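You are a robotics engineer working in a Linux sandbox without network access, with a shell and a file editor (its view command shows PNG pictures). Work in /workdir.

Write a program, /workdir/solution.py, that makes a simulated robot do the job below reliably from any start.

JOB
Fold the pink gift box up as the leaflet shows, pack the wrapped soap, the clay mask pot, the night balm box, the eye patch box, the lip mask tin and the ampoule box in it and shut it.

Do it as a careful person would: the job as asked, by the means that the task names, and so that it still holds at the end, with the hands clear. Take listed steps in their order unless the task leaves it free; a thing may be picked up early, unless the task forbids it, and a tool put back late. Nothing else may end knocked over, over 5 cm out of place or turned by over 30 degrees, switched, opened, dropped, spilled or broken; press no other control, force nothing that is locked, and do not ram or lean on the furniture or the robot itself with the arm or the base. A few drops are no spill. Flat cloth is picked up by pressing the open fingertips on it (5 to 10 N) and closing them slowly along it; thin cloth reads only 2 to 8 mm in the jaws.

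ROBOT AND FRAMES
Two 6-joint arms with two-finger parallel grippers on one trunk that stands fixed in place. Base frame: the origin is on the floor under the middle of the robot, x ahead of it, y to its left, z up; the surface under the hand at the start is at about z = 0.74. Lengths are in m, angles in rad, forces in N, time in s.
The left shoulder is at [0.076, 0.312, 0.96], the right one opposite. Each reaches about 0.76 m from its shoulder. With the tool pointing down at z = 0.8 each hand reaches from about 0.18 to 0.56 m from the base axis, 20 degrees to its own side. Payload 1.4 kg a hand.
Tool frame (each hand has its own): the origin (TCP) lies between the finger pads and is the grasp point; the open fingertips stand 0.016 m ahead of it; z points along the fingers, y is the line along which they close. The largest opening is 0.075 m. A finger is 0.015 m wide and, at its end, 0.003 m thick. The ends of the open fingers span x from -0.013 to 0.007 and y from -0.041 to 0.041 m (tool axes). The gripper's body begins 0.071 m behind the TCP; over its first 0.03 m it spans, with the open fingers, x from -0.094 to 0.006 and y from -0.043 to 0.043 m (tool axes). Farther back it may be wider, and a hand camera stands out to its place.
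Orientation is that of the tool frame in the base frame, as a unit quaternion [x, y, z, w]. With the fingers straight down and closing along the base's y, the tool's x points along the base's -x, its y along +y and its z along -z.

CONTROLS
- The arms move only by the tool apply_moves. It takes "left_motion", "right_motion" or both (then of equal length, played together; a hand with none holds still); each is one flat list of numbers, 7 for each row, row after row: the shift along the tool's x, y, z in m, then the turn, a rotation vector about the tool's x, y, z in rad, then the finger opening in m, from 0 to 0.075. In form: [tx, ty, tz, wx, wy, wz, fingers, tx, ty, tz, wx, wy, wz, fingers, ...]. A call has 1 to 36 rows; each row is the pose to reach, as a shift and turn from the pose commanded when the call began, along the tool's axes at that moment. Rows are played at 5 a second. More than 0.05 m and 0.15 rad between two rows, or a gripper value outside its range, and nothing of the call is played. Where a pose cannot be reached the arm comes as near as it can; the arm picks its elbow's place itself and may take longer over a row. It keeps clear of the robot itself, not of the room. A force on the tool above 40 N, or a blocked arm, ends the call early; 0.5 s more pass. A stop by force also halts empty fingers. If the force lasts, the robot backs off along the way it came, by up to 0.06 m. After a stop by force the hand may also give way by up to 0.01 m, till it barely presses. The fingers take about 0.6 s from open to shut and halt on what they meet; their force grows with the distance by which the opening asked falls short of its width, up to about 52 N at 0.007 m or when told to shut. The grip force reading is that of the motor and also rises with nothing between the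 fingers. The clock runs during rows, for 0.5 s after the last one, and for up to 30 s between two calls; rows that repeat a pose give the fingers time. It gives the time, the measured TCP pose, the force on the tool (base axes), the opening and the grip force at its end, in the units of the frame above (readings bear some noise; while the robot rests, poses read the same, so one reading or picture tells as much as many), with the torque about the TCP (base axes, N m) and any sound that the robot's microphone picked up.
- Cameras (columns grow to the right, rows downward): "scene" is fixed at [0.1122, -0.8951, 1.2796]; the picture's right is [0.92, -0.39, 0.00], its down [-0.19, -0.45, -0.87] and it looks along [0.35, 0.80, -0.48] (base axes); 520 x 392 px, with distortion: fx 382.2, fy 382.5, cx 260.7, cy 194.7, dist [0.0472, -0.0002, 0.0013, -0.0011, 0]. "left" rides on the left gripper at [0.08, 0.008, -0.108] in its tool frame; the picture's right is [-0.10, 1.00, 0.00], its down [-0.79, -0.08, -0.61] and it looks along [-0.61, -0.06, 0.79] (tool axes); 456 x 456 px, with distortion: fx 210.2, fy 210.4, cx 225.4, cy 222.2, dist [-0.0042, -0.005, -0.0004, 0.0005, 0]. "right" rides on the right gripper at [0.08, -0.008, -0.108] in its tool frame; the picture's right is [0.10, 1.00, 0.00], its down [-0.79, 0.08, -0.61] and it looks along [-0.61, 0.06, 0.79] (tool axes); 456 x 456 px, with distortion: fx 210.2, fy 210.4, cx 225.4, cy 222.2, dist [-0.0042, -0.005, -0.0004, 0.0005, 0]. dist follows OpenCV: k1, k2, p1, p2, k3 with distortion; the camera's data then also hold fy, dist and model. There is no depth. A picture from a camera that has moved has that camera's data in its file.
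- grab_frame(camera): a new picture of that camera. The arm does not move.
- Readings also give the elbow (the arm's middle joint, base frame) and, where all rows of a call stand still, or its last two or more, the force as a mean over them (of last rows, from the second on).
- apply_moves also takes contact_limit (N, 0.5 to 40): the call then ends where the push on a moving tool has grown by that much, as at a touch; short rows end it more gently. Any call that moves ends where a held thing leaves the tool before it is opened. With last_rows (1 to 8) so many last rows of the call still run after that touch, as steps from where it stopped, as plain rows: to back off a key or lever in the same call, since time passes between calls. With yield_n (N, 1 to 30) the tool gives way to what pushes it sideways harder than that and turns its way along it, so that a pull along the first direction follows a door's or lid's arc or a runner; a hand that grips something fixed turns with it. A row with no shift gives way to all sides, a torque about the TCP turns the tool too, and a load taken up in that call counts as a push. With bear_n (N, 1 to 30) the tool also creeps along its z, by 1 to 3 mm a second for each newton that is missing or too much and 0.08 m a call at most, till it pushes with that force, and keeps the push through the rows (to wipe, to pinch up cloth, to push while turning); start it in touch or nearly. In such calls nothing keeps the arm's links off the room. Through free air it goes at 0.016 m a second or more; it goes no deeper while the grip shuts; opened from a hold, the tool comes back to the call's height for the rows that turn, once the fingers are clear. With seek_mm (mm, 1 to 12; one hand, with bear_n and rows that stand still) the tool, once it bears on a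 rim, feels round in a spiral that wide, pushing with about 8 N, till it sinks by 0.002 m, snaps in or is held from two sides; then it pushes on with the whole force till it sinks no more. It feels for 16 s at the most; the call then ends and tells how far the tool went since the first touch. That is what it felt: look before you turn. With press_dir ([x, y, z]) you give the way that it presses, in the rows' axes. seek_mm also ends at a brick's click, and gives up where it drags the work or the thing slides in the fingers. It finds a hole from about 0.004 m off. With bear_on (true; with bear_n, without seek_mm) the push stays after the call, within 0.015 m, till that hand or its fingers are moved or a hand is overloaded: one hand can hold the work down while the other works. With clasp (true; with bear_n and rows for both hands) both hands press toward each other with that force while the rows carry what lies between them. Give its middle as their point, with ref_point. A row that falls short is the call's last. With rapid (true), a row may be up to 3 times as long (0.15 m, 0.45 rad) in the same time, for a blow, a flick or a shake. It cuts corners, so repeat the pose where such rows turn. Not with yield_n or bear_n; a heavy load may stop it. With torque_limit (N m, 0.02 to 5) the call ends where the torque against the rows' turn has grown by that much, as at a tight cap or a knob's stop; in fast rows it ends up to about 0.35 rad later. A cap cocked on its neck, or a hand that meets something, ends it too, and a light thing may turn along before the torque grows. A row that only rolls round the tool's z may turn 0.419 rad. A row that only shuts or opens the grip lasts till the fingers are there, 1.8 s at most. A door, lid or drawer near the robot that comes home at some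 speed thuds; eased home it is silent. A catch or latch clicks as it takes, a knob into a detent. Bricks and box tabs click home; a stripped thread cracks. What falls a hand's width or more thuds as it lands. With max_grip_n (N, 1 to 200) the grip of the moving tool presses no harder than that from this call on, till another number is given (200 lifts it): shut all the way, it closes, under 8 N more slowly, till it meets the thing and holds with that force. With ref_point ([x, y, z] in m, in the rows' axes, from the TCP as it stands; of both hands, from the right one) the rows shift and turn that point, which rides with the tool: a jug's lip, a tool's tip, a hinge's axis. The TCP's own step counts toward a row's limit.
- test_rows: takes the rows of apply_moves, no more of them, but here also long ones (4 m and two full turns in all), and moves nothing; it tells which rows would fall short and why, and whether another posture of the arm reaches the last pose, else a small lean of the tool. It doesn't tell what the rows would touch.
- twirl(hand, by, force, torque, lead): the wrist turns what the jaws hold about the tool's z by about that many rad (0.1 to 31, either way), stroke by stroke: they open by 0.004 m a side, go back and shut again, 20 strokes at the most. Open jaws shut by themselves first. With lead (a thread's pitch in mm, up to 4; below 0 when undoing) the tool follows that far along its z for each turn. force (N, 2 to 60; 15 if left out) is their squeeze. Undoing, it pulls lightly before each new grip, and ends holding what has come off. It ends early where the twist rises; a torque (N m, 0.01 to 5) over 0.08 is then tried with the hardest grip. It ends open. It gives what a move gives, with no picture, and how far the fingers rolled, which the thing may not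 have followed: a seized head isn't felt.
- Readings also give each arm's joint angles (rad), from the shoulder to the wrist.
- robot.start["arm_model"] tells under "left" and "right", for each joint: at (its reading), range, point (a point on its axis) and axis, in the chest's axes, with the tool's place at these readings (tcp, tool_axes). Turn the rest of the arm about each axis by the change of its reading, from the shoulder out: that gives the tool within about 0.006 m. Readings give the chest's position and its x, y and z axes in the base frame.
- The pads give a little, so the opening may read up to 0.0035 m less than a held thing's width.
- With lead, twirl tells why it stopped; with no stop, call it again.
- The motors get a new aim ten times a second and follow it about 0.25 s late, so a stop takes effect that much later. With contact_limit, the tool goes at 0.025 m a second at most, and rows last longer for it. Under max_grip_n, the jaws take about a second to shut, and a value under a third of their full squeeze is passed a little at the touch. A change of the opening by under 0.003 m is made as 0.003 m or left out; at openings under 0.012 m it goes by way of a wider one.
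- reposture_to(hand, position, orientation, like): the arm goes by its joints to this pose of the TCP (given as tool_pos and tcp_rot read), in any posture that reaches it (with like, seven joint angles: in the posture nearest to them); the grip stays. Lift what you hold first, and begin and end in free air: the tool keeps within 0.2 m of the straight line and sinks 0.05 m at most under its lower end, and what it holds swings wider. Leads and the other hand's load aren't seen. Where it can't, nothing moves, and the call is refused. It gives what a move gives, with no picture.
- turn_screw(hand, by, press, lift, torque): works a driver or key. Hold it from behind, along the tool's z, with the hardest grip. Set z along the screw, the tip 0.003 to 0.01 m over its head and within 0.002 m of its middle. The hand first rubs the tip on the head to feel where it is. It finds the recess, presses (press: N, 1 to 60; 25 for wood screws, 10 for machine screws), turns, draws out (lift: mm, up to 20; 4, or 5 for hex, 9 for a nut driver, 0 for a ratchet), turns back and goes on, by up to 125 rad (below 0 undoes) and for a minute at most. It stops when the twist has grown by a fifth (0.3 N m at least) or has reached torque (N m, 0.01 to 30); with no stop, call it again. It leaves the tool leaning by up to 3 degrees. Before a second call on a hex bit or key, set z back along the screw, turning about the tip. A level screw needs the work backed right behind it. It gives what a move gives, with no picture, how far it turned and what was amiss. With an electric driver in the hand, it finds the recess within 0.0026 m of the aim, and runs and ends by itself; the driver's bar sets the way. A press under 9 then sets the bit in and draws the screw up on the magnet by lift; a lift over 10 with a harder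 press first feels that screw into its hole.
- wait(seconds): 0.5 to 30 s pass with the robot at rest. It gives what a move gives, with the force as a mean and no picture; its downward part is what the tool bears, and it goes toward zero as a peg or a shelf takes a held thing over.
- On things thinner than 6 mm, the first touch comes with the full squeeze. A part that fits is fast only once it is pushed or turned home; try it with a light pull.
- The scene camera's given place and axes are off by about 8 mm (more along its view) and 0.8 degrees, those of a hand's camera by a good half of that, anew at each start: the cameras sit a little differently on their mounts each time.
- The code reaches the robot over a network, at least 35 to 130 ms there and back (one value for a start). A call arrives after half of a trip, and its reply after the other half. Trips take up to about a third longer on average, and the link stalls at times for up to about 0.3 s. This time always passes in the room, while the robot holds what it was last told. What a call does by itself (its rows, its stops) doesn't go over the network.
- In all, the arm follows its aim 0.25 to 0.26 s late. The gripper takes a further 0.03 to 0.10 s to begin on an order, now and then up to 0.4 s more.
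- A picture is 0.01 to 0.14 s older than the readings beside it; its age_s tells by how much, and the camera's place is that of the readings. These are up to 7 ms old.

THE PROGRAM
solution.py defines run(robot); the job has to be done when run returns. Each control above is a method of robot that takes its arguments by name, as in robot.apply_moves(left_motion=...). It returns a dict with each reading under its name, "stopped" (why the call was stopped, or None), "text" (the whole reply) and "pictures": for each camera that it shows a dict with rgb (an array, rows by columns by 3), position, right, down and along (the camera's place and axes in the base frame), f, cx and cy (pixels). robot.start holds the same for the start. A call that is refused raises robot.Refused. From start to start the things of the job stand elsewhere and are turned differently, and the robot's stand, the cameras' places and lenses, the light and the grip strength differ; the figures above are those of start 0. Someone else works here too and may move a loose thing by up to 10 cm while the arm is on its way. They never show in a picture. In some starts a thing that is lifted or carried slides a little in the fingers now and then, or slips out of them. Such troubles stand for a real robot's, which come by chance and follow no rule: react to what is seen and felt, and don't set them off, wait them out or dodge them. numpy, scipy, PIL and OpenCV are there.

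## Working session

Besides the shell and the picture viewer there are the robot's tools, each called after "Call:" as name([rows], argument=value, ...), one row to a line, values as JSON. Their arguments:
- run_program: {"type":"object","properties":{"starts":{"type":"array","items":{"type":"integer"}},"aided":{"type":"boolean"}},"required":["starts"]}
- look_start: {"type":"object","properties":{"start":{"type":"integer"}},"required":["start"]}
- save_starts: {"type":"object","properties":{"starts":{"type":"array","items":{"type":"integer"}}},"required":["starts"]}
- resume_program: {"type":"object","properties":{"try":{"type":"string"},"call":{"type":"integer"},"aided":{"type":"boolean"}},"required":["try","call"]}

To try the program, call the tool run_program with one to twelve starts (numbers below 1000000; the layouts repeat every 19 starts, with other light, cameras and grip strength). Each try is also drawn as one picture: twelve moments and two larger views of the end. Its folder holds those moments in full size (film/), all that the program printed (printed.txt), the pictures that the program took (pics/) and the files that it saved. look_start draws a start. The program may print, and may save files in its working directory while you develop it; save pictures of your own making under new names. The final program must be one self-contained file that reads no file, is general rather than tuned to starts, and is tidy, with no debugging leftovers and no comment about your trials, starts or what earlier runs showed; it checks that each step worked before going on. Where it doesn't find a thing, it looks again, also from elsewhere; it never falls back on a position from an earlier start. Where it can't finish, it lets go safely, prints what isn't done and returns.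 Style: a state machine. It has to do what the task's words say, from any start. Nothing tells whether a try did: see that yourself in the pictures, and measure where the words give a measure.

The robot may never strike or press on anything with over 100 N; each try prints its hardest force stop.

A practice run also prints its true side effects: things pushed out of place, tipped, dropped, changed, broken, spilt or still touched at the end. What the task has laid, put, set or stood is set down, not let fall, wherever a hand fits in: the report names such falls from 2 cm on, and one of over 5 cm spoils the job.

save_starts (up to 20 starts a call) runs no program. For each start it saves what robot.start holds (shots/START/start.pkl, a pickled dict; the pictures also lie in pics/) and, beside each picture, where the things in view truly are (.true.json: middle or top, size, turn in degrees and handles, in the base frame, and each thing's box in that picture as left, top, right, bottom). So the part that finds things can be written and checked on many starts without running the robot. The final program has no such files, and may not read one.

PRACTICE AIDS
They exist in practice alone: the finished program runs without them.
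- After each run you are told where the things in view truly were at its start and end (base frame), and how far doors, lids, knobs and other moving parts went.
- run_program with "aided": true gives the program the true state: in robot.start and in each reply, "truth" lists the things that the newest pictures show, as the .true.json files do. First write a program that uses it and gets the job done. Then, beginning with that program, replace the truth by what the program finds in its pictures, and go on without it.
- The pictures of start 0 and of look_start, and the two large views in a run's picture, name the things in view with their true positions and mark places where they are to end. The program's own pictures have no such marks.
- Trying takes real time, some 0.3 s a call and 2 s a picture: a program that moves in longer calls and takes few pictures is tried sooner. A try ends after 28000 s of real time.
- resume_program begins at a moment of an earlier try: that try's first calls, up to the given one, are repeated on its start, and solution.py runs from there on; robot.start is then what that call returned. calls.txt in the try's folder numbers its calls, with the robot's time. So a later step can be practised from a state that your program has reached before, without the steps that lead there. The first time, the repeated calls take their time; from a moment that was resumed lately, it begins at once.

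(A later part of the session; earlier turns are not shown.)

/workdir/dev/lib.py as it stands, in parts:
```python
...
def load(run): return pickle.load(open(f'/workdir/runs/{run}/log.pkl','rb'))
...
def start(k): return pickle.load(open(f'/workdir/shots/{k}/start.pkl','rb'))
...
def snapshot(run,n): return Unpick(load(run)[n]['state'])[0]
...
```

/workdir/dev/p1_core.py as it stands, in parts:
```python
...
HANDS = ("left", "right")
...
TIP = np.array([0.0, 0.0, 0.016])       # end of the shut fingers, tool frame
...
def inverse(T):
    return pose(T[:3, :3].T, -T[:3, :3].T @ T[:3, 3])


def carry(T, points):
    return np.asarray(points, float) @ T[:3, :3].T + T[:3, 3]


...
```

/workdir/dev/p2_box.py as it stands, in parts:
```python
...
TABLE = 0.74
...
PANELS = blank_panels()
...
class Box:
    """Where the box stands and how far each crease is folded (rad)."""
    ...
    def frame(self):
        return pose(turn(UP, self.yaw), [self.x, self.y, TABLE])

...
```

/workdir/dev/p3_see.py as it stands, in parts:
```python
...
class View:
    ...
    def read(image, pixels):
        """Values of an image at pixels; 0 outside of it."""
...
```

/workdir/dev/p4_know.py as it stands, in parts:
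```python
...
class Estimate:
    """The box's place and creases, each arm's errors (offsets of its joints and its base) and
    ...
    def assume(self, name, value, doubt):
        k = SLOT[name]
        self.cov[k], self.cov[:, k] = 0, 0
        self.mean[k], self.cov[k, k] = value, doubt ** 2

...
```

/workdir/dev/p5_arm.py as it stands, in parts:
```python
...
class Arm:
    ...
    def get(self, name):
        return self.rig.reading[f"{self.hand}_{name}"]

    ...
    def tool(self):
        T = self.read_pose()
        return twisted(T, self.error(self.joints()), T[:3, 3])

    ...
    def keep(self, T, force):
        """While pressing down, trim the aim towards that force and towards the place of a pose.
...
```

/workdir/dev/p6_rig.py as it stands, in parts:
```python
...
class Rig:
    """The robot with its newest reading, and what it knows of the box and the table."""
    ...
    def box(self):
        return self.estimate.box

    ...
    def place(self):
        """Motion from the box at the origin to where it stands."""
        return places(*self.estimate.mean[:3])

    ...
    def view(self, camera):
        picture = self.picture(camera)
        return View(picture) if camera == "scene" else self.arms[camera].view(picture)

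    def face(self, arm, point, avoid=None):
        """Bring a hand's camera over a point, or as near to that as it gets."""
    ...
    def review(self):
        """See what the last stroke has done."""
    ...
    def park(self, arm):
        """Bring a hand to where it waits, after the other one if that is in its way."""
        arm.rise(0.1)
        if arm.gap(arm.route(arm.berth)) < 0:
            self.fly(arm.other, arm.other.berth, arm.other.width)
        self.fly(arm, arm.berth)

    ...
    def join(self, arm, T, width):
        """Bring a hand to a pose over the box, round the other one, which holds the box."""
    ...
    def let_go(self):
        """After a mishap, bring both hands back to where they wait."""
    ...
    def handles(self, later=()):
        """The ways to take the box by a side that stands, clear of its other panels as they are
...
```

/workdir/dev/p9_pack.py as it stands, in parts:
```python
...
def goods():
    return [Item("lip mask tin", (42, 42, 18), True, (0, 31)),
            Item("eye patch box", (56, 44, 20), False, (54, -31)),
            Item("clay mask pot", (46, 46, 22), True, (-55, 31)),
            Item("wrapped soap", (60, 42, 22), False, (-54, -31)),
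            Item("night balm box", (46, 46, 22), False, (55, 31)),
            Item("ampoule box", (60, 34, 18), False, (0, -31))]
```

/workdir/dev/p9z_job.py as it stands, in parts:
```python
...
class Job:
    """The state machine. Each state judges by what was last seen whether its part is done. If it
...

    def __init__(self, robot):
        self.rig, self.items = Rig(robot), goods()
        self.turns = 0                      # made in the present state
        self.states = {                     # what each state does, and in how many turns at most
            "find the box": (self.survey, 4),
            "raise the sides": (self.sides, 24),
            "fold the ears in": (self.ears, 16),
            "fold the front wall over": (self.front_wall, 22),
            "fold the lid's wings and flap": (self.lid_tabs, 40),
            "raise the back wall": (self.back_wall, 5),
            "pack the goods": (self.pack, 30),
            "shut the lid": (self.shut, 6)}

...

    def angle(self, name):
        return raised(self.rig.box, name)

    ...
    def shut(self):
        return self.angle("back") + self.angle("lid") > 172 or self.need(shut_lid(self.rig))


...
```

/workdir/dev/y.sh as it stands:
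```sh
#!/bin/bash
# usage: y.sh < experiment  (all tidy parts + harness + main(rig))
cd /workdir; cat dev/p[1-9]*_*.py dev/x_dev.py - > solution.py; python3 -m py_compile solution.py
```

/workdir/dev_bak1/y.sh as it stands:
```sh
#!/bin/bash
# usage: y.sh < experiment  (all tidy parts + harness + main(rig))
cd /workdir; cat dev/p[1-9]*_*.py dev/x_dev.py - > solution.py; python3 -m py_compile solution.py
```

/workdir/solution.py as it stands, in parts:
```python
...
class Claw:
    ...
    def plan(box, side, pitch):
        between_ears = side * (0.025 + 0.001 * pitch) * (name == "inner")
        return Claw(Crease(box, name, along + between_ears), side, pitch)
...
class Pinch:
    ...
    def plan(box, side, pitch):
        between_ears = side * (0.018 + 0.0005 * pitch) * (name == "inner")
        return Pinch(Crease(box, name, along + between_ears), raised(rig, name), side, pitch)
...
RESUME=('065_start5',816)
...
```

```bash
cd /workdir/dev; cat p8_wall.py; cat lib.py
```

```text
# ---------------------------------------------------------------- the ears and the front wall

PITCHES = (0, 12, -12, 24, -24)


class Fork(Stroke):
    """The fingers straddle an ear from above, and the wrist rolls it round its crease."""
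    LAST = 148

    def __init__(self, box, name, side, lean):
        wall = PANELS[name].parent
        self.first = math.degrees(box.folds[name])
        self.loose = Crease(box, name)
        self.held = Crease(box.folded({wall: math.radians(90 - lean)}), name)
        self.righting = -0.009 * (UP + Crease(box, wall).out)     # pulls the side upright
        self.side = side                # 1 with the camera towards the ear's tip
        self.expect(name, 0, 120)

    def pose(self, degrees, crease=None):
        crease = crease or self.held
        down = -self.held.axis * np.sign(self.held.axis[2])
        return tool_at(crease.at(0.035 + 0.008 * self.side, degrees),
                       axes(down, self.side * self.held.way(degrees)))

    def hover(self):
        return shifted(self.pose(self.first, self.loose), 0.07 * UP), 0.04

    def poses(self):
        return [self.hover()[0], self.pose(self.first, self.loose), shifted(self.pose(85), 0.07 * UP),
                *map(self.pose, np.linspace(self.first, self.LAST, 4)[1:])]

    def play(self, arm):
        arm.move(self.pose(self.first, self.loose), step=0.02, hold=1)
        arm.settle(0.003)
        arm.move((self.pose(self.first), 0.012), step=0.004)
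        arm.move(*map(self.pose, np.linspace(self.first, self.LAST, 18)), width=0.004, hold=6)
        arm.move(*map(self.pose, np.linspace(self.LAST, 85, 8)[1:]))
        arm.move(width=0, max_grip_n=5)
        arm.move(shifted(arm.goal, self.righting), step=0.004, hold=1)
        arm.move(width=0.025, max_grip_n=200)
        arm.move(shifted(arm.goal, 0.07 * UP))


def fork_ear(rig, name):
    return perform(rig, lambda box, *kind: Fork(box, name, *kind),
                   {(side, lean): 0.2 * lean for side in (1, -1) for lean in (5, 12)}, rig.holds())


class Squeeze(Stroke):
    """One finger backs a side from outside, and the other one lays its ear flat against it."""
    RADIUS = 0.034                      # of the place where the inner finger pushes

    def __init__(self, box, name, side, pitch):
        self.crease = Crease(box.folded({PANELS[name].parent: math.pi / 2}), name)
        self.first = math.degrees(box.folds[name]) - 20
        self.axes = axes(-UP, -side * self.crease.out) @ turn([0, 1, 0], math.radians(pitch))
        top = np.array([0.007 if side > 0 else -0.021, 0.0, TIP[2] - 0.019])
        self.lead = -self.axes @ (top - TIP) @ self.crease.out     # of the edge that meets the ear
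        self.expect(name, 50, 115)

    def pose(self, angle, outer=0.002):
        out, inner, _ = self.RADIUS * heading(angle)
        point = (self.crease.point + (out + self.lead * min(1, (180 - angle) / 45)) * self.crease.out
                 + (inner - outer) / 2 * self.crease.up + 0.005 * UP)
        return tool_at(point, self.axes), max(inner + outer, 0.0)

    def hover(self):
        T, width = self.pose(self.first, 0.014)
        return shifted(T, 0.075 * UP), width

    def path(self):
        return [self.pose(a, np.interp(a, [90, 120, 180], [0.01, 0.002, 0.0]))
                for a in np.linspace(self.first, 180, 14)]

    def poses(self):
        return [T for T, _ in [self.hover(), self.pose(self.first, 0.014)] + self.path()[::-6]]

    def play(self, arm):
        arm.move(self.pose(self.first, 0.014), step=0.025, hold=1)
        arm.settle(0.003)
        arm.move(*self.path(), hold=5, max_grip_n=12)
        T, width = self.pose(65, 0.012)
        arm.move(*self.path()[:3:-1], (T, width), shifted(T, 0.075 * UP), max_grip_n=200)


def squeeze_ear(rig, name):
    return perform(rig, lambda box, *kind: Squeeze(box, name, *kind),
                   {(side, pitch): 0.1 * abs(pitch) + 3 * (side < 0) for side in (1, -1)
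                    for pitch in (0, 15, -15, 28, -28)}, rig.holds())


def back_pins(rig):
    return rig.holds([("floor", -0.055)])


def scoop_inner(rig):
    return perform(rig, lambda box, *kind: Scoop(box, "inner", *kind), kinds_of((15, 7), PITCHES),
                   back_pins(rig))


def strip(wall, bend, radius):
    """A place on the inner wall, as (outward, up) from the front wall's crease, for an angle of
    the front wall and of the inner wall against it."""
    return (0.056 * heading(wall) + radius * heading(wall + bend))[:2]


class Lift(Stroke):
    """The fingers pinch the standing inner wall and draw the front wall up by it."""
    watched, outcomes = (0.0, 0.08), [choices(6.0, front=(0, 60), inner=(45, 100))]

    def __init__(self, box, side, lean, pitch):
        self.crease = Crease(box, "front", side * (0.012 + 0.0005 * pitch))
        self.side, self.lean, self.pitch = side, lean, pitch
        self.wall = raised(box, "front")
        self.slant = min(self.wall + raised(box, "inner"), 90 + lean)

    def pose(self, wall, slant):
        out, up = strip(wall, slant - wall, 0.036)
        return tool_at(self.crease.point + out * self.crease.out + up * UP,
                       self.crease.grip(slant, self.side, self.pitch))

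    def hover(self):
        return shifted(self.pose(self.wall, self.slant), 0.06 * UP), 0.04

    def path(self):
        return list(map(self.pose, np.linspace(self.wall, 66, 10),
                        np.linspace(self.slant, 90 + self.lean, 10)))

    def retreat(self):
        end = self.pose(38, 90 + self.lean)
        return [end, shifted(end, -0.045 * end[:3, 2])]

    def poses(self):
        return [self.hover()[0], *self.path()[::3], self.retreat()[1]]

    def play(self, arm):
        arm.move(self.path()[0], step=0.02, hold=1)
        arm.settle(0.003)
        arm.move(width=0, hold=2, max_grip_n=20)
        arm.move(*self.path(), hold=4)
        low, away = self.retreat()
        arm.move(low, step=0.012)
        arm.move(width=0.04, hold=1, max_grip_n=200)
        arm.move(away)


def lift_front(rig):
    return perform(rig, Lift, kinds_of((25, 15), PITCHES), back_pins(rig))


class Tuck(Stroke):
    """The open hand leans over the front wall. The outer finger raises the wall and backs it,
    while the inner one folds the inner wall down over the ears. Then the hand holds the double
    wall together, and the other one presses its ridge down till the tabs click into the floor."""
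    LEAN = 45
    watched = (0.0, 0.05)
    outcomes = [[folds | {"top": 0.25} for folds in choices(7.0, front=(20, 90), inner=(50, 110))]
                + [dict.fromkeys(("front", "inner", "top"), math.pi / 2)]]

    def __init__(self, box, side, pitch, aside, hold_pitch):
        self.crease = Crease(box, "front", side * (0.012 + 0.0005 * pitch))
        self.side, self.pitch, self.first = side, pitch, raised(box, "front")
        crease = Crease(box, "front", aside)
        self.holding = tool_at(crease.point - 0.0024 * crease.out + 0.024 * UP,
                               crease.grip(90, side, hold_pitch))

    def pose(self, outer, lean, width):
        """With the outer fingertip at a place, as (outward, up) from the crease."""
        point = self.crease.point + outer[0] * self.crease.out + outer[1] * UP
        return tool_at(point, self.crease.grip(90 - lean, self.side, self.pitch),
                       [0.0015, -self.side * width / 2, TIP[2]]), width

    def hover(self, height=0.09):
        out, up = strip(self.first, 0, 0)
        return self.pose((out + 0.016, max(up - 0.018, 0.011) + height), self.LEAN, OPEN)

    def raising(self):
        return [self.pose(0.043 * heading(wall) + [0.005, 0, 0], self.LEAN, OPEN)
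                for wall in np.linspace(self.first, 90, 7)]

    def tucking(self, bend, off):
        inner = strip(90, bend, 0.032)
        outer = np.array([0.0, np.interp(bend, [60, 90, 120, 150], [0.043, 0.036, 0.03, 0.024])])
        lean = math.degrees(math.atan2(inner[1] - outer[1], outer[0] - inner[0]))
        return self.pose(outer + [off, 0], np.clip(lean, 0, self.LEAN),
                         float(np.linalg.norm(inner - outer)))

    def poses(self):
        return [T for T, _ in (self.hover(), self.hover(0), self.raising()[-1], self.tucking(110, 0),
                               self.tucking(165, 0))] + [shifted(self.holding, 0.06 * UP), self.holding]

    def fold(self, arm, off):
        """Close on the two walls, and give way again if the inner one sticks."""
        for bend in (85, 100, 115, 130, 145, 160, 180):
            arm.move(self.tucking(bend, off), step=0.008, max_grip_n=20)
            if arm.get("gripper_width") > arm.width + 0.009:
                arm.move(self.tucking(90, off), self.tucking(70, off), step=0.008)
                return False
        return True

    def latch(self, arm, press):
        rig, other = arm.rig, arm.other
        arm.move(self.holding, width=0.014, step=0.015, hold=1, max_grip_n=200)
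        arm.settle(0.002)
        arm.move(width=0, hold=2, max_grip_n=10)
        other.lift_off()
        rig.join(other, rig.place @ press.poses[1], press.width)
        rig.heard = ""
        for aside in (0.0, 0.005, -0.005):
            T = shifted(rig.place @ press.poses[0], aside * self.crease.out)
            with contextlib.suppress(Halt):
                other.bear(T, carry(T, TIP), 30.0)
                arm.move(width=0.012, hold=2, max_grip_n=200)
            arm.move(width=0, hold=2, max_grip_n=10)
            other.lift_off()
            if "click" in rig.heard:
                break

    def play(self, arm, press):
        arm.move(self.hover(0), step=0.02, hold=1)
        arm.settle(0.002)
        arm.move(*self.raising(), hold=1)
        if any(self.fold(arm, off) for off in (0.004, 0.002, 0.0, -0.002)):
            arm.move(width=0, hold=2, max_grip_n=40)
            self.latch(arm, press)
            arm.move(width=0.04, hold=2, max_grip_n=200)
            arm.move(shifted(arm.goal, 0.06 * UP))
        else:
            arm.move(*self.raising()[::-1], self.hover(0), self.hover(), max_grip_n=200)


def ridge_presses(rig):
    """The ways to press on the front wall's ridge, with the fingertips staggered across it."""
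    found = []
    for u, across, half, pitch in itertools.product(
            (-0.075, -0.05, 0.05, 0.075), (20, 35, 50, -20, -35, -50), (90, 270), (0, 15, -15)):
        T = tool_at([u, 0.071, TABLE + 0.056], upright(half + across, pitch))
        found += [Way(arm, [T, shifted(T, 0.045 * UP)], 0.1 * abs(pitch), beside=slice(-1, None),
                      width=0.008 / abs(heading(across)[1]) - PAD) for arm in rig.arms.values()]
    return found


def tuck_front(rig):
    return perform(rig, Tuck, {(side, pitch, aside, held): 0.1 * abs(pitch) + 0.03 * abs(held)
                               for side in (1, -1) for pitch in PITCHES for aside in (0.06, -0.06)
                               for held in (0, 25 * side * np.sign(-aside))},
                   back_pins(rig), ridge_presses(rig))


# ---------------------------------------------------------------- the lid

class Hoist(Stroke):
    """The fingers pinch a wing, which turns between them, and raise the lid and the back wall."""
    watched, outcomes = (0.0, -0.08), [choices(5.0, back=(0, 70), lid=(-10, 20))]

    def __init__(self, box, wing, pitch):
        self.box, self.wing, sign = box, wing, PANELS[wing].out[0]
        self.first = raised(box, "back")
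        self.spot = [sign * 0.1235, -0.2405, 0.0]
        self.axes = (box.frame()[:3, :3] @ turn([0, 1, 0], sign * (math.pi / 2 - box.folds[wing]))
                     @ upright(-90, pitch))

    def pose(self, back, lift=0.0):
        T = self.box.folded({"back": math.radians(back)}).frames()[self.wing]
        return tool_at(carry(T, self.spot) + lift * UP, self.axes, [0.001, 0.0, 0.009])

    def hover(self):
        return self.pose(self.first, 0.07), 0.04

    def poses(self):
        return [self.hover()[0], self.pose(self.first), self.pose(45, 0.055), self.pose(82)]

    def play(self, arm):
        arm.move(self.pose(self.first, 0.03), hold=1)
        arm.settle()
        arm.move(self.pose(self.first), step=0.015, hold=1)
        arm.move(width=0, hold=2, max_grip_n=4)
        arm.move(*[self.pose(a, 0.005) for a in np.linspace(self.first, 82, 18)], hold=3)
        arm.move(*[self.pose(a, 0.005) for a in np.linspace(82, 45, 9)])
        arm.move(width=0.016, hold=1, max_grip_n=200)
        arm.move(shifted(arm.goal, -0.05 * self.axes[:, 2]))


def hoist_back(rig):
    return perform(rig, Hoist, {(wing, pitch): 0.2 * abs(pitch) for pitch in (0, 12, -12)
                                for wing in ("far wing", "near wing")},
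                   rig.holds([("floor", 0.036)], [{"back": math.pi / 2}]), arms=[rig.right])


class Nudge:
    """The shut fingers lean over the front wall and push the lid's flap in."""

    def __init__(self, box, side, pitch):
        self.crease, self.side = Crease(box, "front"), side
        self.axes = self.crease.grip(60, side, pitch)

    def at(self, v, z):
        return tool_at(self.crease.point + (v - 0.0745) * self.crease.out + z * UP, self.axes,
                       [0.0015, self.side * PAD, TIP[2]])

    def on(self, gape, fold, clear=0.0):
        """For the angle by which the lid is still open, and that of the flap."""
        v, z, _ = (0.142 * heading(gape) + 0.029 * heading(gape - fold)
                   + clear * heading(gape - fold + 90) + [-0.0765, 0.052, 0.0])
        return self.at(v, z)

    def poses(self):
        return [self.on(30, 48, 0.04), self.at(0.061, 0.06), self.at(0.12, 0.1)]


class Shut(Stroke):
    """The shut fingers get behind the lid's end and carry it over. Then they go astride its hinge:
    one backs the back wall, and the other lowers the lid while the other hand pushes the flap in."""
    LEAN = 35
    watched = (0.0, -0.03)
    outcomes = [choices(5.0, back=(20, 90), lid=(0, 95)), choices(5.0, flap=(10, 95))]

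    def __init__(self, box, side, pitch):
        self.crease, self.side, self.pitch = Crease(box, "back"), side, pitch
        self.back, self.first = raised(box, "back"), raised(box, "back") + raised(box, "lid")

    def behind(self, slant, clear=0.0):
        """For an angle of the lid over the table behind the box."""
        back = np.interp(slant, [self.first, max(98, self.first + 20)], [self.back, 90])
        edge = self.crease.at(0.052, back) + 0.142 * self.crease.way(slant)
        depth, along = np.interp(slant, [60, 100], [0.012, 0.025]), max(slant, 90 - self.LEAN)
        return tool_at(edge - depth * self.crease.way(along)
                       + (0.003 + clear) * self.crease.way(along - 90),
                       self.crease.grip(90 - self.LEAN, self.side, self.pitch))

    def astride(self, gape, ahead=0.048, lean=38, width=0.06):
        """For the angle by which the lid is still open, with the front fingertip on it."""
        point = (self.crease.point - ahead * self.crease.out
                 + (0.0528 + ahead * math.tan(math.radians(gape))) * UP)
        return tool_at(point, self.crease.grip(90 - lean, self.side, self.pitch),
                       [0.0015, self.side * width / 2, TIP[2]]), width

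    def hover(self):
        T = self.behind(self.first, 0.022)
        return shifted(T, -0.07 * T[:3, 2]), 0.0

    def poses(self):
        return [self.hover()[0], self.behind(self.first, 0.022), self.behind(max(self.first, 100)),
                self.astride(34, 0.092, 24, 0)[0], *(self.astride(gape)[0] for gape in (55, 30, -10))]

    def play(self, arm, aid):
        rig, other = arm.rig, arm.other
        arm.move(self.behind(self.first, 0.022), step=0.025, hold=1)
        arm.settle(0.003)
        arm.move(*map(self.behind, np.arange(self.first, max(135, self.first + 1), 4)))
        arm.move(self.astride(34, 0.092, 24, 0), self.astride(30, 0.044, 22, OPEN),
                 self.astride(30, 0.044, 38, OPEN), self.astride(30), step=0.008, hold=1)
        rig.estimate.assume("back", math.radians(89), 0.04)
        rig.estimate.assume("lid", math.radians(58), 0.1)
        rig.estimate.loosen(0.15, "flap")
        rig.join(other, Nudge(rig.box, *aid.kind).poses()[0], 0.0)
        for _ in range(2):
            rig.glance(other)
            self.crease = Crease(rig.box, "back")
            arm.move(self.astride(30), hold=1)
            arm.settle()
        self.close(arm, Nudge(rig.box, *aid.kind))

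    def close(self, arm, nudge):
        other = arm.other
        other.move(nudge.on(30, 48, 0.02), hold=1)
        other.settle()
        other.move(*[nudge.on(30, fold) for fold in (55, 70, 85, 97)], step=0.008, hold=1)
        other.settle()
        for gape, z in ((24, 0.079), (18, 0.068), (13, 0.06)):
            arm.move(self.astride(gape))
            other.move(nudge.at(0.061, z), step=0.008, hold=1)
            other.settle(0.002)
        arm.move(self.astride(6), hold=1)
        other.move(nudge.at(0.09, 0.075), nudge.at(0.12, 0.1), step=0.015)
        free = arm.get("force")[2]
        for gape in (0, -5, -10, -15):
            arm.move(self.astride(gape), step=0.004, hold=1)
            if arm.get("force")[2] > max(free, 3) + 6:
                break
        arm.move(self.astride(0, width=0.07), self.astride(55, width=0.07), step=0.015)


def shut_lid(rig):
    kinds = {(side, pitch): 0.1 * abs(pitch) for side in (1, -1) for pitch in (0, -15, -28)}
    nudges = [Way(rig.left, Nudge(rig.model, side, pitch).poses(), 0.1 * abs(pitch),
                  kind=(side, pitch), beside=slice(-2, None))
              for side in (1, -1) for pitch in (0, 15, -15, 28, -28)]
    return perform(rig, Shut, kinds, aids=nudges, arms=[rig.right])
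import pickle,json,glob,os,sys,time
for f in sorted(glob.glob('/workdir/dev/p[1-9]*_*.py')): exec(compile(open(f).read(),f,'exec'))
np.set_printoptions(linewidth=200,suppress=True,precision=3)
def load(run): return pickle.load(open(f'/workdir/runs/{run}/log.pkl','rb'))
def meas(l,h): return pose(Rotation.from_quat(l[h+'_tcp_rot']).as_matrix(),l[h+'_tool_pos'])
NAMES={'right side':'near','left side':'far','front wall':'front','wall top':'top','inner wall':'inner','back wall':'back','lid':'lid','lid flap':'flap','right lid wing':'near wing','left lid wing':'far wing','right front ear':'near front ear','left front ear':'far front ear','right back ear':'near back ear','left back ear':'far back ear'}
def truebox(T):
    b=T['pink gift box']; return Box(b['centre'][0],b['centre'][1],np.radians((b['yaw']+360)%360-180),{v:np.radians(T[k]['now']) for k,v in NAMES.items() if k in T})
def draw(view,box,scale=2,reach=3,gamma=0.6):
    im=cv2.resize((255*(view.rgb[...,::-1]/255.)**gamma).astype(np.uint8),None,fx=scale,fy=scale,interpolation=cv2.INTER_CUBIC)
    e=Edges(view,box); m,s=e.match(reach)
    for p,o,l,k in zip(e.pixels,e.outline,e.line,s):
        cv2.circle(im,tuple(int(v) for v in ((p+0.5)*scale-0.5).round()),1,((0,255,0) if o else (255,0,0) if l else (255,255,0)) if k>0.2 else (0,0,255),-1)
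    return im
def sheet(ims,cols,out='/workdir/v/a.png'):
    H=max(i.shape[0] for i in ims);W=max(i.shape[1] for i in ims)
    ims=[cv2.copyMakeBorder(i,0,H-i.shape[0],0,W-i.shape[1],0) for i in ims]
    while len(ims)%cols: ims.append(np.zeros_like(ims[0]))
    cv2.imwrite(out,np.vstack([np.hstack(ims[r:r+cols]) for r in range(0,len(ims),cols)]))
def truth(k):
    T={}
    for f in glob.glob(f'/workdir/shots/{k}/pics/*.true.json'):
        d=json.load(open(f)); d=d if isinstance(d,list) else d.get('things',d)
        for t in d: T[t['name'].replace('pink gift box ','')]=t
    return T
def start(k): return pickle.load(open(f'/workdir/shots/{k}/start.pkl','rb'))
class R_: pass
def mkrig(s):
    r=R_(); r.start=s; return Rig(r)
def layout_rig(k):
    src=open('/workdir/dev/x_dev.py').read(); g=globals(); g['ST']=k
    exec(src[src.index('XE=['):src.index('def begin')],g)
    rig=mkrig(start(k)); rig.estimate.place(truebox(truth(k)),0.001); stub_room(rig); return rig
import io
class _U(pickle.Unpickler):
    def persistent_load(s,i): return globals()[i]
def Unpick(b): return _U(io.BytesIO(b)).load()
def replay(L,n,k=0):
    """estimate before, views and groups of the look that ended at call n"""
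    E,vs,groups=Unpick(L[n]['updates'][k]); views=[]
    for i,(cam,given,pivot,gain,free) in enumerate(vs):
        m=max(j for j in L if j<=n and cam in L[j]['pics'])
        v=View(L[m]['pics'][cam],cam); v.pose=v.given=given; v.pivot,v.gain,v.free=pivot,gain,free.astype(np.float32); views.append(v)
    return E,views,groups
def looks(L): return [n for n in L if 'updates' in L[n]]
def snapshot(run,n): return Unpick(load(run)[n]['state'])[0]
def experiment():
    s=open('/tmp/e.py').read(); exec(s,globals())
```

```bash
cd /workdir/dev; cat keep_e065.py | sed -n 1,200p | cut -c1-220; python3 - <<'E'
exec(open('/workdir/dev/lib.py').read())
L=load('065_start5'); 
print([(n,list(L[n]['pics'])) for n in L if L[n]['pics']][:60])
E
ls /workdir/runs | tail -5; du -sh /workdir/runs; df -h /workdir | tail -1
```

```text
RESUME=('053_start5',634,586)
class Hoist:
    def __init__(s,box,wing,pitch):
        s.box,s.wing=box,wing; s.sign=PANELS[wing].out[0]
        F=box.frame()[:3,:3]; s.inward=-s.sign*F[:,0]
        s.axes=F@upright(-90,-pitch)
        s.axes=turn(F[:,1],-s.sign*math.radians(3))@s.axes
    def pose(s,back,lid):
        T=s.box.folded({'back':math.radians(back),'lid':math.radians(lid)}).frames()[s.wing]
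        return tool_at(carry(T,[s.sign*0.1235,-0.2405,0]),s.axes,[0.001,0,0.009])
    def path(s,*stops):
        return [s.pose(*p) for a,b in zip(stops,stops[1:]) for p in np.linspace(a,b,int(np.abs(np.subtract(a,b)).max()/5)+2)[1:]]
    def poses(s): return [s.pose(0,0),shifted(s.pose(0,0),0.07*UP),s.pose(45,0),s.pose(92,0),s.pose(45,42),shifted(s.pose(42,20),0.05*UP)]
class Horn:
    """The hand leans outward astride the front wall: the outer finger backs the wall, and the inner
    one guides the flap in, like a shoehorn."""

    def __init__(self, box, along, side, pitch):
        crease = Crease(box, "front", along)
        self.pose = tool_at(crease.point - 0.0044 * crease.out + 0.042 * UP,
                            crease.grip(60, side, pitch))
        self.away = shifted(self.pose, 0.06 * crease.way(70))

    def poses(self):
        return [self.pose, shifted(self.pose, 0.06 * UP), self.away]

    def take(self, arm):
        arm.rig.reach(arm, self.poses()[1], 0.04)
        arm.move(self.pose, step=0.02, hold=1)
        arm.settle()
        arm.move(width=0.013, hold=2, max_grip_n=5)


class Shut:
    """The shut fingers get behind the lid's end, carry it over and press it down."""

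    def __init__(self, box, along, side, lean, pitch):
        self.box, self.along, self.lean = box, along, lean
        self.crease = Crease(box, "back", along)
        self.axes = self.crease.grip(90 - lean, side, pitch)
        self.first = math.degrees(box.folds["back"] + box.folds["lid"])

    def pose(self, slant, clear=0.0):
        """For an angle of the lid over the table behind the box."""
        back = np.interp(slant, [self.first, 98], [math.degrees(self.box.folds["back"]), 90])
        edge = self.crease.at(0.052, back) + 0.142 * self.crease.way(slant)
        depth = np.interp(slant, [130, 160], [0.035, 0.025])
        return tool_at(edge - depth * self.crease.way(max(slant, 90 - self.lean))
                       + (0.003 + clear) * self.crease.way(max(slant, 90 - self.lean) - 90), self.axes)

    def approach(self):
        T = self.pose(self.first, 0.022)
        return [shifted(T, -0.07 * T[:3, 2]), T]

    def path(self, first, last):
        return list(map(self.pose, np.linspace(first, last, int((last - first) / 4) + 2)))

    def poses(self):
        return self.approach() + self.path(self.first, 182)[::-4]
SQ={(side,pitch):0.1*abs(pitch)+3*(side<0) for side in (1,-1) for pitch in (0,15,-15,28,-28)}
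def true_item(item):
    t=D.T[item.name]; item.place=pose(turn(UP,math.radians(t['yaw'])),[*t['centre'][:2],t['foot_top_z'][0]])
def main(rig,extra):
    E=rig.estimate
    def show(arm): say('S',local(arm),f"w {arm.get('gripper_width')*1000:.0f}",np.round(arm.get('force')),tv('back','lid','flap','near wing','far wing','top'))
    swing_up(rig,'flap',0,98,96); E.disturb(0.01); rig.look(rig.right,(0,-0.22),[choices(3,flap=(30,80))]); snap(rig,1)
    for k in range(3):
        if np.hypot(E.mean[0]-0.37,E.mean[1]+0.06)>0.02: rig.slide(np.array([0.37,-0.06,0.1]))
    snap(rig,1)
    for name in ('near back ear','far back ear'):
        arm=held_stroke(rig,name,lambda box,*k:Squeeze(box,name,*k),SQ,rig.holds([('floor',0.036),('floor',0)]),12)
        show(arm); E.disturb(0.005); rig.look(arm,(0,-0.05),[[{name:a} for a in np.radians(np.arange(60,110,4))]])
    snap(rig,1)
    way=Way(rig.right,Hoist(rig.model,'far wing',0).poses(),kind=('far wing',0))
    gap=lambda h:arms_apart(rig.right.kin.balls(rig.place@way.poses),rig.left.kin.balls(rig.place@h.poses))
    hold=max([h for h in rig.holds([('floor',0.036)],[{'back':math.radians(91)}]) if h.arm is rig.left and h.reached(rig.place[None],0)[0]],key=gap)
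    say(way.kind,hold.point,gap(hold))
    rig.pin(hold,14); R=way.arm; S=Hoist(rig.box,*way.kind)
    rig.join(R,shifted(S.pose(0,0),0.07*UP),0.04); E.disturb(0.006); E.update([rig.view('right'),rig.view('scene')]); S=Hoist(rig.box,*way.kind); R.move(shifted(S.pose(0,0),0.03*UP),hold=1); R.settle(); R.move(S.pose(0,0
    R.move(width=0,hold=2,max_grip_n=4); show(R); R.trim=R.trim+0.005*UP
    stops=[(0,0),(25,0),(50,0),(65,0),(78,0),(45,0)]
    for a,b in zip(stops,stops[1:]): R.move(*S.path(a,b),hold=1); show(R)
    R.move(width=0.016,hold=1,max_grip_n=200); R.move(shifted(R.goal,-0.05*S.axes[:,2])); show(R)
    rig.unpin(hold)
    E.disturb(0.005); rig.look(rig.left,(0,-0.03),[choices(5,back=(0,70),lid=(-10,20))]); snap(rig,1)
    items=goods()
    for it in items: true_item(it)
    for it in items:
        for k in range(4):
            true_item(it); grip,goal,final=plan_carry(rig,it,items); arm=grip.arm; was=it.place
            say(it.name,arm.hand,grip.cost,final,goal[:3,3])
            rig.reach(arm,it.place@grip.poses[1]); rig.picture(arm.hand); true_item(it)
            if apart(was,it.place)[0]>0.005: continue
            take(rig,it,grip); put(rig,grip,goal); it.place=goal; rig.picture(arm.hand)
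            if final: break
    E.disturb(0.005); rig.look(rig.left,(0,0.0)); snap(rig,1)
    for it in items: say(it.name,carry(inverse(truebox().frame()),D.T[it.name]['centre'])*1000+[0,2,0])
[(0, ['scene', 'right', 'left']), (634, ['scene']), (648, ['right']), (649, ['scene']), (658, ['right']), (659, ['scene']), (677, ['right']), (678, ['scene']), (696, ['right']), (697, ['scene']), (706, ['right']), (707, ['scene']), (722, ['left']), (723, ['scene']), (725, ['left']), (739, ['left']), (741, ['left']), (753, ['left']), (755, ['left']), (769, ['left']), (771, ['left']), (783, ['left']), (785, ['left']), (799, ['left']), (801, ['left']), (813, ['left']), (815, ['left']), (816, ['scene'])]
065_start5
066_start5
067_start5
068_start5
069_start5
2.3G	/workdir/runs
/dev/vda        252G  3.7G   78G   5% /
```

```bash
cd /workdir/dev; cp x_dev.py old_x_dev.txt; python3 - <<'E'
s=open('p9z_job.py').read()
a=s.index('    def __init__(self, robot):'); b=s.index('    def angle(self, name):')
s=s[:a]+'''    STATES = (("find the box", "survey", 4),        # its part, its method, its turns at most
              ("raise the sides", "sides", 24),
              ("fold the ears in", "ears", 16),
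              ("fold the front wall over", "front_wall", 22),
              ("fold the lid's wings and flap", "lid_tabs", 40),
              ("raise the back wall", "back_wall", 5),
              ("pack the goods", "pack", 30),
              ("shut the lid", "shut", 6))

    def __init__(self, robot):
        self.rig, self.items = Rig(robot), goods()
        self.waiting, self.turns = list(self.STATES), 0

    def run(self):
        while self.waiting and self.turns <= self.waiting[0][2]:
            self.take_turn()
        self.rig.let_go()
        left = ", ".join(part for part, _, _ in self.waiting)
        print(f"Not done: {left}." if left else "The box is packed and shut.")

    def take_turn(self):
        part, state, _ = self.waiting[0]
        try:
            self.rig.review()
            if getattr(self, state)():
                self.waiting, self.turns = self.waiting[1:], 0
                return
        except Trouble as trouble:
            print(f"{part}: {trouble}")
            self.rig.let_go()
        self.turns += 1

'''+s[b:]
open('p9z_job.py','w').write(s)
E
cat > x_dev.py <<'E'


# ---- development harness
import pickle, os, copy, time, io, inspect, traceback
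np.set_printoptions(linewidth=220,suppress=True,precision=3)
INRUN='runs' in os.getcwd()
LOG=open('log.txt','w') if INRUN else None
NAMES={'right side':'near','left side':'far','front wall':'front','wall top':'top','inner wall':'inner','back wall':'back','lid':'lid','lid flap':'flap','right lid wing':'near wing','left lid wing':'far wing','right front ear':'near front ear','left front ear':'far front ear','right back ear':'near back ear','left back ear':'far back ear'}
ITEMS=['wrapped soap','clay mask pot','night balm box','eye patch box','lip mask tin','ampoule box']
CHEAT=True; RESUME=None; UNTIL=None; MAXT=3000
class D:
    n=0; log={}; T={}; fresh=[]; tag=''
class Enough(Exception): pass
def say(*a): print(f'#{D.n}',*a,file=LOG,flush=True)
def print(*a,**k):
    import builtins
    if 'file' not in k and INRUN: say('PRINT',*a)
    else: builtins.print(*a,**k)
_call=Rig.call
def _note(rig,r):
    if r.get('truth'): D.fresh=[t['name'].replace('pink gift box ','') for t in r['truth']]
    for t in r.get('truth') or []: D.T[t['name'].replace('pink gift box ','')]=t
    D.log[D.n]=dict(last={k:v for k,v in rig.reading.items() if k not in('pictures','truth','arm_model')},T=dict(D.T),fresh=list(D.fresh),pics=dict(r.get('pictures') or {}),tag=D.tag,aim={h:a.aim for h,a in rig.arms.items()},mem={'tag':D.tag})
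def _logged(rig,name,**kw):
    if rig.reading['time']>MAXT: raise Enough('time')
    r=_call(rig,name,**kw); D.n+=1; _note(rig,r)
    if name!='grab_frame':
        f=inspect.currentframe().f_back; who=[]
        while f and len(who)<2:
            if f.f_code.co_name not in('move','call','main','run','<module>','<genexpr>','_perform') and not (f.f_code.co_name=='play' and isinstance(f.f_locals.get('self'),Arm)): who.append(f.f_code.co_name)
            f=f.f_back
        for h in HANDS:
            if h+'_motion' in kw: st(rig.arms[h],'  '+'<'.join(who))
    if name=='apply_moves' and 'out of reach' in r['text']: say('SHORT',[x for x in r['text'].split('\n') if 'out of reach' in x][0][55:])
    if r.get('stopped'): say('STOP',r['stopped'][:110])
    if r.get('heard'): say('SOUND',r['heard'])
    return r
Rig.call=_logged
def truebox():
    b=D.T['pink gift box']; return Box(b['centre'][0],b['centre'][1],np.radians((b['yaw']+360)%360-180),{v:np.radians(D.T[k]['now']) for k,v in NAMES.items() if k in D.T})
def short(n): return ''.join(w[0] if i or ' ' in n else w for i,w in enumerate(n.split()))
def truth():
    if 'pink gift box' not in D.T: return ''
    b=D.T['pink gift box']
    return f"[{b['centre'][0]*1000:.0f} {b['centre'][1]*1000:.0f} {(b['centre'][2]-0.741)*1000:.0f} y{(b['yaw']+360)%360-180:.0f} t{b['tilt']}] "+' '.join(f"{short(v)}={D.T[k]['now']:.0f}" for k,v in NAMES.items() if k in D.fresh and abs(D.T[k]['now'])>0.7)
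def st(arm,tag=''):
    T=arm.tool(); say(tag,arm.hand[0],'tip',((carry(T,TIP)-[0,0,TABLE])*1000).round().astype(int),'err',((carry(T,TIP)-carry(arm.goal,TIP))*1000).round().astype(int),f"w {arm.get('gripper_width')*1000:.1f} g {arm.get('grip_force'):.0f} F",np.round(arm.get('force')).astype(int),truth())
class _P(pickle.Pickler):
    def persistent_id(s,o): return o.__name__ if isinstance(o,type) and globals().get(o.__name__) is o and o.__module__==__name__ else None
class _U(pickle.Unpickler):
    def persistent_load(s,i): return globals()[i]
def Pick(o):
    f=io.BytesIO(); _P(f).dump(o); return f.getvalue()
def Unpick(b): return _U(io.BytesIO(b)).load()
def snap(job):
    rig=job.rig; robot=rig.robot; keep=rig.reading; rig.robot=None
    rig.reading={k:v for k,v in keep.items() if k not in('pictures','truth')}
    D.log[D.n]['state']=Pick(job); rig.robot=robot; rig.reading=keep
_turn=Job.take_turn
def _take_turn(job):
    if UNTIL and job.waiting[0][1]==UNTIL: raise Enough('until')
    snap(job); D.tag=job.waiting[0][1]; say('TURN',D.tag,job.turns,f"t={job.rig.reading['time']:.0f}"); _turn(job)
Job.take_turn=_take_turn
_perform0=perform
def _perform(rig,plan,kinds,*a,**k):
    def told(box,*kind):
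        s=plan(box,*kind)
        if box.x!=0: say('STROKE',type(s).__name__,[n for n in PANELS if hasattr(s,'outcomes') and n in s.outcomes[0][0]],kind)
        return s
    t=time.time(); ok=_perform0(rig,told,kinds,*a,**k)
    if not ok: say('NOROOM',f'{time.time()-t:.0f}s')
    return ok
perform=_perform
_slide=Rig.slide
def _logged_slide(rig,goal):
    say('SLIDE',rig.estimate.mean[:3]*[1,1,57.3],'->',goal*[1,1,57.3],'haul' if rig.handles() else 'drag'); _slide(rig,goal)
Rig.slide=_logged_slide
def main(job): job.run()
def run(robot):
    if RESUME:
        L=pickle.load(open(f'/workdir/runs/{RESUME[0]}/log.pkl','rb')); D.n=RESUME[1]; e=L[D.n]; D.T=dict(e['T']); D.fresh=e['fresh']
        D.log={0:L[0],D.n:e}; job=Unpick(e['state']); job.rig.robot=robot; job.waiting=list(Job.STATES[-len(job.waiting):]); del L
    else:
        job=Job(robot); _note(job.rig,robot.start); D.log[0]['start']={k:v for k,v in robot.start.items() if k!='pictures'}
    try: main(job)
    except (Trouble,Enough) as e: say('END',repr(e))
    except Exception: say('CRASH',traceback.format_exc())
    finally: say('FIN',f"t={job.rig.reading['time']:.0f}",truth()); pickle.dump(D.log,open('log.pkl','wb'))
_update=Estimate.update
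def _logged_update(E,views,groups=()):
    before=Pick((E,[(v.camera,v.given,v.pivot,v.gain,np.packbits(v.free>0)) for v in views],list(groups))); t=time.time()
    mean0,cov0=E.mean.copy(),E.cov.copy()
    ok=_update(E,views,groups); D.log[D.n].setdefault('updates',[]).append(before); o=''
    if 'pink gift box' in D.T:
        b=truebox(); c=carry(E.box.frame(),[0,0.002,0]); o=f"err {np.array([(c[0]-b.x)*1000,(c[1]-b.y)*1000,np.degrees(E.mean[2]-b.yaw)]).round(1)} "
        o+=' '.join(f"{short(v)} {E.angle(v):.0f}/{D.T[k]['now']:.0f}{'' if k in D.fresh else '?'}" if k in D.T else f"{short(v)} {E.angle(v):.0f}/-" for k,v in NAMES.items() if abs(E.angle(v))>2.5 or abs(D.T.get(k,{}).get('now',0))>2.5)
    else: o=' '.join(f"{short(v)} {E.angle(v):.0f}" for v in NAMES.values() if abs(E.angle(v))>2.5)
    bad=False
    if 'pink gift box' in D.T and D.n>0:
        wrong=[v for k,v in NAMES.items() if k in D.fresh and v not in('top','inner') and abs(E.angle(v)-D.T[k]['now'])>10]
        bad=not ok or wrong or np.hypot(c[0]-b.x,c[1]-b.y)>0.013 or ('inner wall' in D.fresh and abs(E.angle('top')+E.angle('inner')-np.degrees(b.folds['top']+b.folds['inner']))>14)
    say('GLANCE' if inspect.currentframe().f_back.f_code.co_name=='glance' else 'LOOK','BAD' if bad else 'good',ok,f'{E.agreement:.2f} at {E.mean[0]:.3f} {E.mean[1]:.3f} {np.degrees(E.mean[2]):.0f}',o,f'{time.time()-t:.1f}s')
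    if bad and CHEAT:
        E.mean,E.cov=mean0,cov0
        c=carry(b.frame(),[0,-0.002,0]); E.place(Box(c[0],c[1],b.yaw),0.003)
        for k,v in NAMES.items():
            if k in D.fresh: E.assume(v,np.radians(D.T[k]['now']),0.03)
        return True
    return ok
Estimate.update=_logged_update
def tv(*names):
    inv={v:k for k,v in NAMES.items()}
    return ' '.join(f"{short(n)}={D.T[inv[n]]['now']:.1f}{'' if inv[n] in D.fresh else '?'}" for n in names if inv[n] in D.T)
def local(arm):
    return (carry(inverse(truebox().frame()),carry(arm.tool(),TIP))*1000+[0,2,0]).round().astype(int)
E
python3 - <<'E'
s=open('/workdir/dev/lib.py').read()
s=s[:s.index('def layout_rig')]+s[s.index('import io'):]
s=s.replace("v.pivot,v.gain,v.free=pivot,gain,free.astype(np.float32)","v.pivot,v.gain,v.free=pivot,gain,(np.unpackbits(free)[:v.free.size].reshape(v.free.shape) if free.ndim==1 else free).astype(np.float32)")
s=s.replace("def snapshot(run,n): return Unpick(load(run)[n]['state'])[0]","def snapshot(run,n): return Unpick(load(run)[n]['state'])")
open('/workdir/dev/lib.py','w').write(s)
E
cat > /tmp/e.py <<'E'
UNTIL='front_wall'; MAXT=900
_survey=Job.survey
def survey(job):
    _survey(job); rig=job.rig
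    for x,dy in ((0.36,0.35),(0.45,0.35)):
        rig.face(rig.left,np.array([x,rig.box.y+dy,TABLE])); rig.view('left'); D.log[D.n]['tray']=Pick(rig.estimate)
    rig.park(rig.left)
    return True
Job.survey=survey
E
./y.sh < /tmp/e.py
```

```text
(no output)
```

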